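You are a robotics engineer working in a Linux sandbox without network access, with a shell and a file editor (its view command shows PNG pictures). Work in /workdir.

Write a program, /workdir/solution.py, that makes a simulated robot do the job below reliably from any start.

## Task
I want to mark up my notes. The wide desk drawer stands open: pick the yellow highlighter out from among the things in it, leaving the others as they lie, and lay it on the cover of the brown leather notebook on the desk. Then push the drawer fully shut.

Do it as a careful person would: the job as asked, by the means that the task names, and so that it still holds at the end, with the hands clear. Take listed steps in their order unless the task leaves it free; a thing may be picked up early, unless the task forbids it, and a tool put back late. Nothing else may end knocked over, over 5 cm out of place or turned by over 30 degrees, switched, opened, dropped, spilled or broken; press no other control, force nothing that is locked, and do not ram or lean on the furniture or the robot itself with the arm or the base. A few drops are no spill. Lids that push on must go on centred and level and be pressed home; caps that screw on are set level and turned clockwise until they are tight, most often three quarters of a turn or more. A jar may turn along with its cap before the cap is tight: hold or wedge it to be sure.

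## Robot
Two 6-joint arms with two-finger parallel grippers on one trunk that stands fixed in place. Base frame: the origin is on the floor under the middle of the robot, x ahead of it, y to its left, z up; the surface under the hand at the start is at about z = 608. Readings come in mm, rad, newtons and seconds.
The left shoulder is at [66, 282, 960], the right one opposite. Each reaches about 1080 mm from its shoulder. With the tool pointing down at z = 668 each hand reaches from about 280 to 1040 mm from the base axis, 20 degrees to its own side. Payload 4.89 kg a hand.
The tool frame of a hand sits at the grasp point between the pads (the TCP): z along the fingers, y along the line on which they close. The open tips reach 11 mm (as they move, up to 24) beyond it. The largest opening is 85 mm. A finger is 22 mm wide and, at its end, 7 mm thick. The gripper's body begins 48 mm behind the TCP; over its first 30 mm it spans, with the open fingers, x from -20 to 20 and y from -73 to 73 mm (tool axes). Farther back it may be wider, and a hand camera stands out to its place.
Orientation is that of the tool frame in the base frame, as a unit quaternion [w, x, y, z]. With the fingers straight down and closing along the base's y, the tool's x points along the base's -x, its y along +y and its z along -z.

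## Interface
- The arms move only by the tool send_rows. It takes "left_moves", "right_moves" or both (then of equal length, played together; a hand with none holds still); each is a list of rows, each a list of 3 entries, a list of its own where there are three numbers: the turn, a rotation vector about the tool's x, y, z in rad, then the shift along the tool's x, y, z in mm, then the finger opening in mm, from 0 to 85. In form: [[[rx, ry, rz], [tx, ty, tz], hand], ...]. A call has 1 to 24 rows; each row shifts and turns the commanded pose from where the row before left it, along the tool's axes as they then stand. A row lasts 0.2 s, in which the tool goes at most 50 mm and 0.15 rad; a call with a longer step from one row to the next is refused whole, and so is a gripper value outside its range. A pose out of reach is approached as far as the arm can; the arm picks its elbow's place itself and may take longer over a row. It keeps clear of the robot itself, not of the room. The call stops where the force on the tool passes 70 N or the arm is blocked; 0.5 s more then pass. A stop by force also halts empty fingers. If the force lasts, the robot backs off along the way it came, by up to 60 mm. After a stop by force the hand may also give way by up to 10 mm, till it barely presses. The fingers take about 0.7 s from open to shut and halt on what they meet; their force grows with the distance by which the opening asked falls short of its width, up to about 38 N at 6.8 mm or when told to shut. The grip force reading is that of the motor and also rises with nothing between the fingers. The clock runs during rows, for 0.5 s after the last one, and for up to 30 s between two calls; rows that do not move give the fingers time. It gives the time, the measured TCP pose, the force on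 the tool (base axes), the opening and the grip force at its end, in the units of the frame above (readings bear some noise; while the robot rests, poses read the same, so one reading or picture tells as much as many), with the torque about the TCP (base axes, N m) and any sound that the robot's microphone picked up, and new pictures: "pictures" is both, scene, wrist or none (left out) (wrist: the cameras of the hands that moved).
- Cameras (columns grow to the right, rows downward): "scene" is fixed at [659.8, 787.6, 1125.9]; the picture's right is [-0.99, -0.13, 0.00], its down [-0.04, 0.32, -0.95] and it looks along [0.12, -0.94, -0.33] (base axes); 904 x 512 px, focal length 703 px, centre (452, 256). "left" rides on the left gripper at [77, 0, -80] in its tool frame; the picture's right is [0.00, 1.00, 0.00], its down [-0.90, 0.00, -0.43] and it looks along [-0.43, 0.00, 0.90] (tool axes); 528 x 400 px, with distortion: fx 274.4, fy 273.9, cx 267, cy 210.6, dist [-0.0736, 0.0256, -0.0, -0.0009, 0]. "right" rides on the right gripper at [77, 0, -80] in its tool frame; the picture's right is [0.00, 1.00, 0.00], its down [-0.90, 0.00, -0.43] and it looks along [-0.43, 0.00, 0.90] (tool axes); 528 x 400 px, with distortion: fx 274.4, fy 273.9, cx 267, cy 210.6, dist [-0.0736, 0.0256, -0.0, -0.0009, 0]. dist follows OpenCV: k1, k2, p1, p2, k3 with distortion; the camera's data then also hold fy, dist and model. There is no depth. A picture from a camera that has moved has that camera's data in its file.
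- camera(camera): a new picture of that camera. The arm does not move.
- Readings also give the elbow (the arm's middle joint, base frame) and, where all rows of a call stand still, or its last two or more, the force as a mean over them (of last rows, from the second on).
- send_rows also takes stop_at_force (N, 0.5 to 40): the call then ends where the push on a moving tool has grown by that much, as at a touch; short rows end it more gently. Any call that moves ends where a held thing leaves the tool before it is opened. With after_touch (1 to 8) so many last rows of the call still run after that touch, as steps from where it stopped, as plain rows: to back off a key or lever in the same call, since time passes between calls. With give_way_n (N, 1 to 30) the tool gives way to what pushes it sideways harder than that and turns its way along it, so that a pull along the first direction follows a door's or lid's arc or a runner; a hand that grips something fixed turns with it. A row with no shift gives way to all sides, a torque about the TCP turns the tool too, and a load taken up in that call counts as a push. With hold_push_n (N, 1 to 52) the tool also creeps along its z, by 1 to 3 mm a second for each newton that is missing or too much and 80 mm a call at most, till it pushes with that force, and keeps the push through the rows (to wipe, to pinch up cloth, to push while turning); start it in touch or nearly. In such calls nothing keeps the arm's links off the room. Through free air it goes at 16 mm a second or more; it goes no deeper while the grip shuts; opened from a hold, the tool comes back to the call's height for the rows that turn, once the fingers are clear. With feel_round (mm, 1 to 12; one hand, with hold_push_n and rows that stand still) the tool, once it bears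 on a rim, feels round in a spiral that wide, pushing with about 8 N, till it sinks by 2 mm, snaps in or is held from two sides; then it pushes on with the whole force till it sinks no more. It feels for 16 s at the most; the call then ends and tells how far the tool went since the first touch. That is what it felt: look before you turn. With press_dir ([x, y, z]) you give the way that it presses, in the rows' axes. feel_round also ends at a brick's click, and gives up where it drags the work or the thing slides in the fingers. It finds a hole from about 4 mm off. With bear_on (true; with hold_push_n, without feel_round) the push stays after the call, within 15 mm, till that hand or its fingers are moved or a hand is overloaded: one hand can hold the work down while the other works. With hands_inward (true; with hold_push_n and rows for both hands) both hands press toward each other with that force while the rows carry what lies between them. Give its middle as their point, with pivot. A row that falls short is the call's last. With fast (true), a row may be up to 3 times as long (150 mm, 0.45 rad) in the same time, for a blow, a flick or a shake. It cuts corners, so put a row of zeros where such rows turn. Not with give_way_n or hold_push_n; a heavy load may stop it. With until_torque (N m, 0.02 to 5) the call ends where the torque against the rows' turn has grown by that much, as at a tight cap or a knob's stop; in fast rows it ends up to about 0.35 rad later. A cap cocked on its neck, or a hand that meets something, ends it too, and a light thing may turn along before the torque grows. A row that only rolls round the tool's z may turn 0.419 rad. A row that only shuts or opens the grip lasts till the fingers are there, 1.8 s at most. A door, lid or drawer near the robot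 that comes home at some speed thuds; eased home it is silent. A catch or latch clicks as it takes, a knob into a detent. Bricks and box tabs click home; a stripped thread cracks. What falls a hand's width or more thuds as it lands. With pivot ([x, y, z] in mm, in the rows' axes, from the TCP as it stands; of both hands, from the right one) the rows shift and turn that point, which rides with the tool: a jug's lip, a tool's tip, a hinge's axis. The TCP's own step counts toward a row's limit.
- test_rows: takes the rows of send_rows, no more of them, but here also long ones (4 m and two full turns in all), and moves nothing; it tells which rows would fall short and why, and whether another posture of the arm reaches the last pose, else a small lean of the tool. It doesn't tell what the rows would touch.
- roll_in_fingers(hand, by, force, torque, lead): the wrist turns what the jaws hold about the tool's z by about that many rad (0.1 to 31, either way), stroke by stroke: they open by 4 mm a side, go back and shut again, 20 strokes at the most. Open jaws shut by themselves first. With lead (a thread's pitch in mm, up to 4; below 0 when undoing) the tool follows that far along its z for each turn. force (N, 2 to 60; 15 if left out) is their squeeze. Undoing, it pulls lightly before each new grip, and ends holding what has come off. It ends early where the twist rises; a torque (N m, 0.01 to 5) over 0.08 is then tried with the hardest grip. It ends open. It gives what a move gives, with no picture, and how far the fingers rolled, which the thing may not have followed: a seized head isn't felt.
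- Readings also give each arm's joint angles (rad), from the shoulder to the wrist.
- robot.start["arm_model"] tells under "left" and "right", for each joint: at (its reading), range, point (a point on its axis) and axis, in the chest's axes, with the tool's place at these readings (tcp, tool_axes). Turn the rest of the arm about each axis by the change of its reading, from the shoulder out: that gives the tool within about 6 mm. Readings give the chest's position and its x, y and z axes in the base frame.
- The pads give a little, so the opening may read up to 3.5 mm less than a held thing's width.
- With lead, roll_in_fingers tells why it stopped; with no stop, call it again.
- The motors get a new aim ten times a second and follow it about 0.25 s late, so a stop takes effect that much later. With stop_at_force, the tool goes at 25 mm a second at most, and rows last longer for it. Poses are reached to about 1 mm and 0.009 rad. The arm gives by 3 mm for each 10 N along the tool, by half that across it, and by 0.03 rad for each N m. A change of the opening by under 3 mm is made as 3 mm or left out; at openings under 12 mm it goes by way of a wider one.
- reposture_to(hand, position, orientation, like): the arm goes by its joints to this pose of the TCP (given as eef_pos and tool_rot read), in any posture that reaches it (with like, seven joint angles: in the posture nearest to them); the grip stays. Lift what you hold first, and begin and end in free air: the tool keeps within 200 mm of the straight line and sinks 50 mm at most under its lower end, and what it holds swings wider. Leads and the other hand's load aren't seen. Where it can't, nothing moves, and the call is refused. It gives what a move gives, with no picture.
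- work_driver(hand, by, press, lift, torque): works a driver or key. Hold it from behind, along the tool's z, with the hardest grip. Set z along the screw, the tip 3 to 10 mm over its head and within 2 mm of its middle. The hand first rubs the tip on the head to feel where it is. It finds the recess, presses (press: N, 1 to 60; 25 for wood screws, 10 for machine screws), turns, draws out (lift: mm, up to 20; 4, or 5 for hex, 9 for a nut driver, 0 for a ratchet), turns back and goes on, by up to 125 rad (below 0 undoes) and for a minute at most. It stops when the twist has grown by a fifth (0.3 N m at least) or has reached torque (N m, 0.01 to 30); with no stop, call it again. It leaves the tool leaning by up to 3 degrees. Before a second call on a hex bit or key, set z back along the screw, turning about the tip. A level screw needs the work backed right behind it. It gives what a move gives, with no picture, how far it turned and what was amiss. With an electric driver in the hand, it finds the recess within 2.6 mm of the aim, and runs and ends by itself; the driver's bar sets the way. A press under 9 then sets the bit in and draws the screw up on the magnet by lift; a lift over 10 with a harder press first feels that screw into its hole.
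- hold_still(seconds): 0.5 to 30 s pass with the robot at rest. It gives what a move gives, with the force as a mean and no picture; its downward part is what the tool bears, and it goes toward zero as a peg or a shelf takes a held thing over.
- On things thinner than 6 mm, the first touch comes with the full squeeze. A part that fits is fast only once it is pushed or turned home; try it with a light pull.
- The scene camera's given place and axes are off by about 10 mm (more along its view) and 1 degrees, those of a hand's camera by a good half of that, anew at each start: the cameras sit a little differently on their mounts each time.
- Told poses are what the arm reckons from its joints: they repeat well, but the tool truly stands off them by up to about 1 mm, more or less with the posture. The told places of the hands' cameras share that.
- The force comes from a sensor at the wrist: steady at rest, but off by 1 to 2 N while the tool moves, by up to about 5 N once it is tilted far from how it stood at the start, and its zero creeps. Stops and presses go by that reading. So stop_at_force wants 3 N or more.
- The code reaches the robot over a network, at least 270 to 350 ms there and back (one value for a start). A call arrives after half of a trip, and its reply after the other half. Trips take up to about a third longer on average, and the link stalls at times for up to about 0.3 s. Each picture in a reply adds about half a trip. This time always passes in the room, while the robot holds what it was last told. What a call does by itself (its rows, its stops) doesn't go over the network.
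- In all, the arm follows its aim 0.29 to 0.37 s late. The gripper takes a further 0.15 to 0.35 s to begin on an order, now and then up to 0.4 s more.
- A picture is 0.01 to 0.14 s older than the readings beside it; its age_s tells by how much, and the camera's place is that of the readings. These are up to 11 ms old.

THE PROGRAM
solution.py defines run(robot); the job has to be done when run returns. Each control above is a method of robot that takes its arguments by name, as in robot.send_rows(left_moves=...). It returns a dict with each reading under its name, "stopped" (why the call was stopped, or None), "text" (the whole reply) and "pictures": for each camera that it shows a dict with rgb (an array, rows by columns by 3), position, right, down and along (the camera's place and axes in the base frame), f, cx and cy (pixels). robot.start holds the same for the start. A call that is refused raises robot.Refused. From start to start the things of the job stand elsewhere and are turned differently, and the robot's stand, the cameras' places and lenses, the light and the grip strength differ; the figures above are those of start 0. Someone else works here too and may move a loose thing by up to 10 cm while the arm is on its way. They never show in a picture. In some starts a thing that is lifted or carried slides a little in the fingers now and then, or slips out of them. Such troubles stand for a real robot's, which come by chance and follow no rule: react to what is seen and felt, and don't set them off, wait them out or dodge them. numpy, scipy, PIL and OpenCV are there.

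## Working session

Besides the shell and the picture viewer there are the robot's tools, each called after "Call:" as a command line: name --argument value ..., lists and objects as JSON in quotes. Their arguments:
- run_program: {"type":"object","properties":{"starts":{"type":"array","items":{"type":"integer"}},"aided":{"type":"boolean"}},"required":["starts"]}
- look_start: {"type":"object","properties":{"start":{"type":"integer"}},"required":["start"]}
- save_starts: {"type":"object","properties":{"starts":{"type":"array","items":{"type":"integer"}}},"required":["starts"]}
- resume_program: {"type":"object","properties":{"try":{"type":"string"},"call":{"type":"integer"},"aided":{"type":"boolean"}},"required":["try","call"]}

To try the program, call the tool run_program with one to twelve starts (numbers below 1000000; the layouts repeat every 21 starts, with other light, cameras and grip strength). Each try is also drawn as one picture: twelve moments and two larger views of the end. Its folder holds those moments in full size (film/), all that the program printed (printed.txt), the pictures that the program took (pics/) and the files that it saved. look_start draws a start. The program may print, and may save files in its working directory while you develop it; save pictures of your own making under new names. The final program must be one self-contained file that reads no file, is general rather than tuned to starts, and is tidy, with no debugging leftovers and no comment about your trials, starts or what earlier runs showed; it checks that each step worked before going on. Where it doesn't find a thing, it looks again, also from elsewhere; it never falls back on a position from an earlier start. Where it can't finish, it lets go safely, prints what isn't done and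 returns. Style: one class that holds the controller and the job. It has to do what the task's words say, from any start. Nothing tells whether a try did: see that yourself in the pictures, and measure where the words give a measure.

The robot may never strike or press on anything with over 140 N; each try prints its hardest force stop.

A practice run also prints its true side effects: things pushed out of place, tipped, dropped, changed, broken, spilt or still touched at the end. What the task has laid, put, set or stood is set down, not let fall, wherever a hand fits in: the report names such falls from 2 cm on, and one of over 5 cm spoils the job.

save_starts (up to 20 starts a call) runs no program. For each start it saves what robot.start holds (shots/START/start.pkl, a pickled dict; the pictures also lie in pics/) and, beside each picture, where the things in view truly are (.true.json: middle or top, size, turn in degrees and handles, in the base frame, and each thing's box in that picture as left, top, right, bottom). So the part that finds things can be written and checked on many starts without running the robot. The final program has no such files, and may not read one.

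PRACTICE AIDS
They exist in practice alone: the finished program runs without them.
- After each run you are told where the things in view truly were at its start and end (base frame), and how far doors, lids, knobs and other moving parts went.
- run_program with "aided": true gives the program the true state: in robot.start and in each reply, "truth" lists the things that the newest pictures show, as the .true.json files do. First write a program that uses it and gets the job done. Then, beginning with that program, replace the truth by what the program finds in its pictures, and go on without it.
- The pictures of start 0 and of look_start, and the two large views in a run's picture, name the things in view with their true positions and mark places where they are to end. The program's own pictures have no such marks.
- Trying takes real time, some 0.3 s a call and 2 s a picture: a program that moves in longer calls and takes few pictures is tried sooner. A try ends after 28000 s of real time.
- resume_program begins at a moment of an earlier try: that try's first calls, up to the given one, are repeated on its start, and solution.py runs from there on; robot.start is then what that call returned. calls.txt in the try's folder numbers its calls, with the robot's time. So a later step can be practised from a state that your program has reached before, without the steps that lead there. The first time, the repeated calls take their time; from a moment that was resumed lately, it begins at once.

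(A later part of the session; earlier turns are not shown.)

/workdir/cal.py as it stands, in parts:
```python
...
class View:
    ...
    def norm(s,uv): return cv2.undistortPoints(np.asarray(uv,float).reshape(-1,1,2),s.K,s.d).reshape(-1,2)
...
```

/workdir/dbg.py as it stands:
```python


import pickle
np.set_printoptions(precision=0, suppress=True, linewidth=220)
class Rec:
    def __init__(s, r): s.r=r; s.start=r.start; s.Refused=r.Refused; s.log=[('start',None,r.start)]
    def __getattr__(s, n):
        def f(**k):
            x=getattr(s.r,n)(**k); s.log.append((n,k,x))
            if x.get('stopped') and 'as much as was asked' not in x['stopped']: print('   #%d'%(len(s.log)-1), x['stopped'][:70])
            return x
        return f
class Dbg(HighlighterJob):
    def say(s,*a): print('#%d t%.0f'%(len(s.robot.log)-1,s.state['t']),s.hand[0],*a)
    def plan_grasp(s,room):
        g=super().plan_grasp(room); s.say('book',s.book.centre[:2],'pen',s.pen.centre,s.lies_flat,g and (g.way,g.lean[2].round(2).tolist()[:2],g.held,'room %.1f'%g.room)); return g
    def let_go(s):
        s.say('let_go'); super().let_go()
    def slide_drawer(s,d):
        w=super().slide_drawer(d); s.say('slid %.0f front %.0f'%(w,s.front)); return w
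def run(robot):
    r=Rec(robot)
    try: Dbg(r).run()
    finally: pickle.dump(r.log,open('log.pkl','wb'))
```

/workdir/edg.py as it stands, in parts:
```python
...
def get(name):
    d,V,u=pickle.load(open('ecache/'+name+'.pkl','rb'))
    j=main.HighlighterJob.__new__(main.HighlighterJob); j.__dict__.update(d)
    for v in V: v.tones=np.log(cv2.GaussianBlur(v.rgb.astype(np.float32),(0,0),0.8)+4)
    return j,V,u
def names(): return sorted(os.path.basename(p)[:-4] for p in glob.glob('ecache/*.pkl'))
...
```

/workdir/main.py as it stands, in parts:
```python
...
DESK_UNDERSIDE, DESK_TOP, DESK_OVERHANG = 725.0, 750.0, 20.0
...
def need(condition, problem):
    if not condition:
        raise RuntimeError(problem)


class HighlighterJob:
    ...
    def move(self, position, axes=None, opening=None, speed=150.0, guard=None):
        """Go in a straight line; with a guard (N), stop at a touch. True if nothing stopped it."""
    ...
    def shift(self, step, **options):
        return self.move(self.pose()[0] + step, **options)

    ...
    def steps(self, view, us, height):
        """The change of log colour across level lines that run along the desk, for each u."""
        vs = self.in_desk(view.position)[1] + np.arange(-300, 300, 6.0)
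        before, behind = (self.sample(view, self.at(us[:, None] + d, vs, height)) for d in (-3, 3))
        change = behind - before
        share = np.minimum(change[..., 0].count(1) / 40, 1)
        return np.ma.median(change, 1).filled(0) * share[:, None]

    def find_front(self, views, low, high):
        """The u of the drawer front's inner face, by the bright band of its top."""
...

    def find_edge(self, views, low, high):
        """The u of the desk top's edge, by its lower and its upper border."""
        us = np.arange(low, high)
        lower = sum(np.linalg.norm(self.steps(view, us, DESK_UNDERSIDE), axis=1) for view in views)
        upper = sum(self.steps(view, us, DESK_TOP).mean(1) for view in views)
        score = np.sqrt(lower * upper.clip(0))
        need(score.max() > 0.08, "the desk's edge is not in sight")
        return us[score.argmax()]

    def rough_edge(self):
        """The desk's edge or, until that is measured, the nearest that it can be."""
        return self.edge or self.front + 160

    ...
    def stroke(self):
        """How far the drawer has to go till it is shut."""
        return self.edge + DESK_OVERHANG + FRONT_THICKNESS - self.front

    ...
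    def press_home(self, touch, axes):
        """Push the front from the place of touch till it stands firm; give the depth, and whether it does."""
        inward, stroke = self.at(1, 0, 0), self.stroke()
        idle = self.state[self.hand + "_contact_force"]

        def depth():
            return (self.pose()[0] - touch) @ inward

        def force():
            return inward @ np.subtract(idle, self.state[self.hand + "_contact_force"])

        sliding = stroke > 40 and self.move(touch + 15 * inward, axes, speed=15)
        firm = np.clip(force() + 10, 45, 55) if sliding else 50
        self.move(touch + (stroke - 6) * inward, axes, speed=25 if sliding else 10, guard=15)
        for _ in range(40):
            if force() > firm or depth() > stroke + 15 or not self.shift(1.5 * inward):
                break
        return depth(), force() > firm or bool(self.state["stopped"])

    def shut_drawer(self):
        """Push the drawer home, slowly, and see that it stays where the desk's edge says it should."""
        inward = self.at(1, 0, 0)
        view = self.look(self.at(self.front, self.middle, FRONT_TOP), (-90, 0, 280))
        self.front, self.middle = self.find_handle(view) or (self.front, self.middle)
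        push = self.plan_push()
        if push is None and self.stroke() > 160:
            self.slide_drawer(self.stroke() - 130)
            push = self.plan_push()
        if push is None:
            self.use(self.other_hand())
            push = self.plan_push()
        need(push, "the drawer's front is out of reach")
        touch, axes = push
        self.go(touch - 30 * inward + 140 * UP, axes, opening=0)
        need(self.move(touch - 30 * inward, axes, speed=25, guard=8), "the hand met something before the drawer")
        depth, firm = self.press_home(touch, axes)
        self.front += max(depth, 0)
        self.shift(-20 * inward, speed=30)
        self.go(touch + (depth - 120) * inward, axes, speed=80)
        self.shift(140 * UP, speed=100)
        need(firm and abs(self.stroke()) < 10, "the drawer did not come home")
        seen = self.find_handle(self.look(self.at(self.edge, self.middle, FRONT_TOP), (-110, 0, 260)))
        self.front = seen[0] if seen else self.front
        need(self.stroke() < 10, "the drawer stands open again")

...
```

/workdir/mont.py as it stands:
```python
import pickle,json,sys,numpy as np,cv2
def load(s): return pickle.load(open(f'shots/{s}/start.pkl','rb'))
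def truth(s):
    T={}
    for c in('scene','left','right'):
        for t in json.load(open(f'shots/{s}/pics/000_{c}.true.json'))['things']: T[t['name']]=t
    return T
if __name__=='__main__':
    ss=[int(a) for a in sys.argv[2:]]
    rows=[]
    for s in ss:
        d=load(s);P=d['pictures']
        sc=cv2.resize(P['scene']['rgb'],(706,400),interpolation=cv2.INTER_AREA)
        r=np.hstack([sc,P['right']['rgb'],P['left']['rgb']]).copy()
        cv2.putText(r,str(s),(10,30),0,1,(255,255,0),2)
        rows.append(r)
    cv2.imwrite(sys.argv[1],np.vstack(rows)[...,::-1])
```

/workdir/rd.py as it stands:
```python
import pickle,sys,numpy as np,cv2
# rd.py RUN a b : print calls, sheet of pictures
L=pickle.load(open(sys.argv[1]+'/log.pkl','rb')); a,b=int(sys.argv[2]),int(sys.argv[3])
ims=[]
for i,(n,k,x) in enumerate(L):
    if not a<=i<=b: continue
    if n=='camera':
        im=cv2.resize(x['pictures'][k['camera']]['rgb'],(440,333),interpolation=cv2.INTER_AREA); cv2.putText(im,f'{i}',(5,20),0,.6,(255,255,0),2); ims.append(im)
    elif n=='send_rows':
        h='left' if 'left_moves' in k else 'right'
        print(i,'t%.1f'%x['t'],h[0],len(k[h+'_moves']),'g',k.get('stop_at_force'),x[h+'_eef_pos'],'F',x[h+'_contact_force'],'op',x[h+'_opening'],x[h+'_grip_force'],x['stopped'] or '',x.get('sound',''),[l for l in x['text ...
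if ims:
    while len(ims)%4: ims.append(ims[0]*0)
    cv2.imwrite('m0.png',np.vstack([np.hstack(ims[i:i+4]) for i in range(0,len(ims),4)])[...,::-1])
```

```bash
cd /workdir && python3 - <<'EOF'
s=open('main.py').read()
old=s[s.index('    def find_edge('):s.index('    def rough_edge(')]
new='''    def find_edge(self, views, low, high):
        """The u of the desk top's edge, where the views agree that it stands bright against the shade under it."""
        us = np.arange(low, high)
        rises = [np.linalg.norm(self.steps(view, us, DESK_UNDERSIDE).clip(0), axis=1) for view in views]
        score = np.sqrt(rises).mean(0) ** 2
        need(score.max() > 0.06, "the desk's edge is not in sight")
        return us[score.argmax()]

'''
s=s.replace(old,new)
old='''        self.move(touch + (stroke - 6) * inward, axes, speed=25 if sliding else 10, guard=15)
        for _ in range(40):
            if force() > firm or depth() > stroke + 15 or not self.shift(1.5 * inward):
                break
'''
new='''        self.move(touch + (max(stroke, 0) - 6) * inward, axes, speed=25 if sliding else 10, guard=15)
        for _ in range(40):
            if force() > firm or not self.shift(1.5 * inward):
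                break
'''
assert old in s; s=s.replace(old,new)
old='need(firm and abs(self.stroke()) < 10, "the drawer did not come home")'
assert old in s; s=s.replace(old,'need(firm and self.stroke() < 10, "the drawer did not come home")')
open('main.py','w').write(s)
EOF
cat > edg6.py <<'EOF'
from edg import *
e=[]
for n in names():
    j,V,u=get(n); f=j.find_front(V[1:],u-180,u-110); e.append(j.find_edge(V,f+100,f+330)-u-77)
print(np.round(e),len(e))
EOF
python3 edg6.py
cat > prs2.py <<'EOF'


class Dbg2(Dbg):
    def find_edge(s, *a):
        return super().find_edge(*a) + BIAS
    def press_home(s, touch, axes):
        s.say('press: edge %.1f front %.1f stroke %.1f' % (s.edge, s.front, s.stroke()))
        r = super().press_home(touch, axes)
        s.say('pressed', r)
        return r
BIAS = -22
def run(robot):
    r=Rec(robot)
    try: Dbg2(r).run()
    finally: pickle.dump(r.log,open('log.pkl','wb'))
EOF
cat main.py dbg.py prs2.py > solution.py
```

```text
[-1.  1.  0.  0.  1. -1.  2.  1.  0.  1.  1. -2.  1.  1. -1.  1.  1.  0.
  0.  1.  2. -4.  1.  2. -1.  3.  1.  0.  0.  0. -1.  0.  0.  2.  4.  3.
 -1. -1.  1.  0.  0.  0.  1.  0.  0.  0.  1.  1. -1.  0.  1.  3.  0.  2.
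  1.  1.  1.] 57
```

Call:
run_program --starts '[39]' --aided true

```text
start 39: the program ran to its end; ended at 169 s after 98 calls; force stops 0; side effects: none; picture: runs/024_start39/film.png
truly, at the start (base frame, mm): highlighter middle [780.0, 0.0, 617.0], turned 9.0 degrees; leather notebook middle [951.0, -83.0, 758.0], turned 177.0 degrees; wide desk drawer middle [801.0, -30.0, 636.0], slid to 260.0 (shut 0.0, open 340.0); wide desk drawer key middle [655.0, -464.0, 685.0], turned to -0.0 degrees (shut 0.0, open 90.0); glue stick middle [733.0, -233.0, 620.0], turned -75.0 degrees; hole punch lever middle [750.0, 102.0, 666.0], turned to -0.0 degrees (shut 0.0, open 16.0); index card middle [790.0, -330.0, 609.0], turned -118.0 degrees; stapler arm middle [781.0, 230.0, 649.0], turned to -0.0 degrees (shut 0.0, open 9.0)
truly, at the end (base frame, mm): highlighter middle [930.0, -99.0, 777.0], turned 20.0 degrees; leather notebook middle [951.0, -83.0, 758.0], turned 177.0 degrees; wide desk drawer middle [1061.0, -30.0, 636.0], slid to -0.0 (shut 0.0, open 340.0); notebook cover middle [949.0, -83.0, 767.0], turned to -0.0 degrees (shut 0.0, open 170.0); hole punch lever middle [1010.0, 102.0, 666.0], turned to -0.0 degrees (shut 0.0, open 16.0); marker pen middle [1040.0, -53.0, 617.0], turned 86.0 degrees; marker pen middle [1040.0, -167.0, 617.0], turned 93.0 degrees; glue stick middle [993.0, -233.0, 621.0], turned -75.0 degrees; pencil middle [1050.0, -110.0, 612.0], turned 8.0 degrees; marker cap middle [1089.0, -56.0, 617.0], turned 86.0 degrees; marker cap middle [1089.0, -165.0, 617.0], turned 93.0 degrees; hole punch middle [1020.0, 100.0, 627.0], turned -102.0 degrees
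truly, parts that move: wide desk drawer slides from 0 (shut) to 340 (open) mm: 260 at the start, -0 to 260 on the way, -0 at the end; wide desk drawer key turns from 0 (shut) to 90 (open) degrees: -0 at the start, -0 to -0 on the way, -0 at the end; hole punch lever turns from 0 (shut) to 16 (open) degrees: -0 at the start, -0 to -0 on the way, -0 at the end; stapler arm turns from 0 (shut) to 9 (open) degrees: -0 at the start, -0 to -0 on the way, -0 at the end; notebook cover turns from 0 (shut) to 170 (open) degrees: -0 at the start, -0 to -0 on the way, -0 at the end
#27 t31 r book [945. -81.] pen [784.   0. 616.] True (1, [0.17, -0.1], array([12.,  0., 18.]), 'room 4.6')
#59 t107 r press: edge 857.0 front 658.0 stroke 237.0
#89 t155 r pressed (np.float64(259.578657712755), np.True_)
Done: the highlighter lies on the notebook and the drawer is shut.
```

View /workdir/runs/021_start37/film.png

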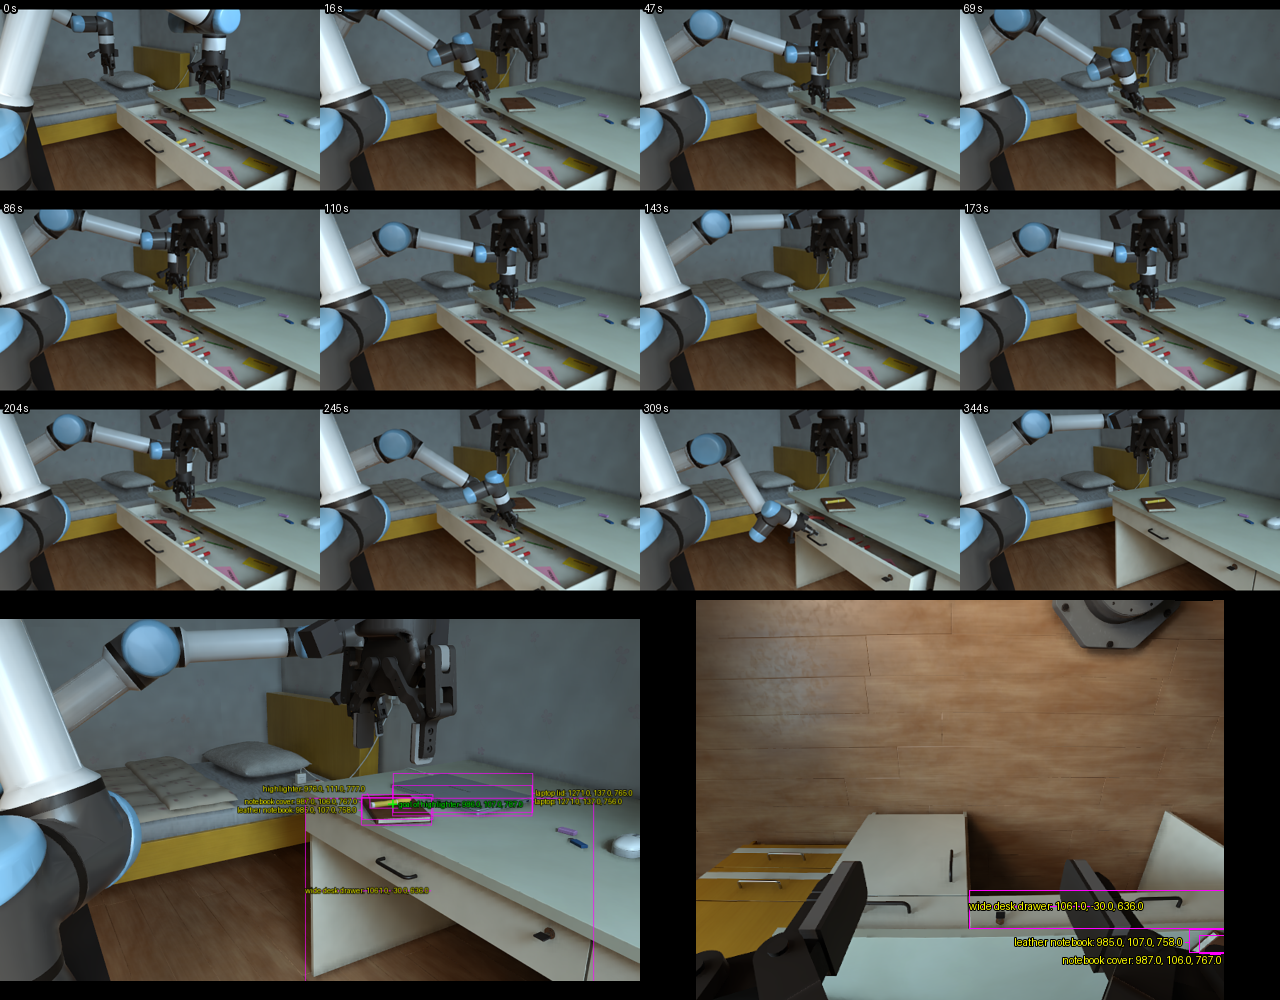

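```bash
cd /workdir && cp main.py solution.py && cp main.py main_v8.py && python3 rd.py runs/024_start39 33 56 | cut -c1-170
```

```text
33 t57.6 r 9 g 5 [793.0, -0.9, 670.7] F [-0.4, -0.3, 1.2] op 25.5 0.0   
35 t61.6 r 12 g 5 [793.0, 0.0, 642.7] F [0.0, 0.0, 1.0] op 25.5 0.1   
36 t64.6 r 13 g 4 [792.9, -0.0, 635.0] F [-0.5, -0.2, 1.5] op 25.5 0.0 stopped in row 11 (right hand): the force on the tool changed by as much as was asked; the commande
37 t65.8 r 1 g None [792.8, 0.2, 635.9] F [-0.3, 0.1, 0.9] op 25.5 0.1   
39 t68.3 r 1 g None [792.9, 0.3, 636.0] F [-0.3, 0.0, 0.8] op 16.8 40.9   
40 t70.7 r 7 g None [792.7, -0.4, 720.9] F [-0.1, 0.4, -0.1] op 16.8 41.0   
41 t71.9 r 1 g None [785.0, -0.3, 720.5] F [0.2, 0.0, 0.0] op 16.8 40.7   
42 t74.5 r 8 g None [784.9, 0.5, 829.8] F [-0.5, -0.5, 0.4] op 16.8 41.3   
44 t78.2 r 10 g None [941.7, -94.5, 833.4] F [-0.5, 0.0, 0.1] op 16.8 41.1   
46 t81.7 r 7 g 12 [942.4, -94.0, 802.9] F [-0.5, -0.2, 0.2] op 16.8 40.9   
47 t84.7 r 19 g 5 [942.1, -93.7, 796.4] F [0.4, -0.4, 1.5] op 16.8 40.8 stopped in row 11 (right hand): the force on the tool changed by as much as was asked; the command
48 t86.4 r 1 g None [942.1, -93.7, 796.4] F [0.3, -0.4, 0.7] op 31.5 0.1   
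49 t88.4 r 5 g None [942.0, -93.6, 831.3] F [-0.3, 0.0, -0.1] op 31.5 0.1   
51 t91.0 r 6 g None [874.9, -88.9, 990.9] F [0.2, 0.4, -0.7] op 85.2 0.1   
54 t95.3 r 9 g None [644.4, -16.7, 923.4] F [0.3, 0.3, -0.5] op 85.2 0.1   
```

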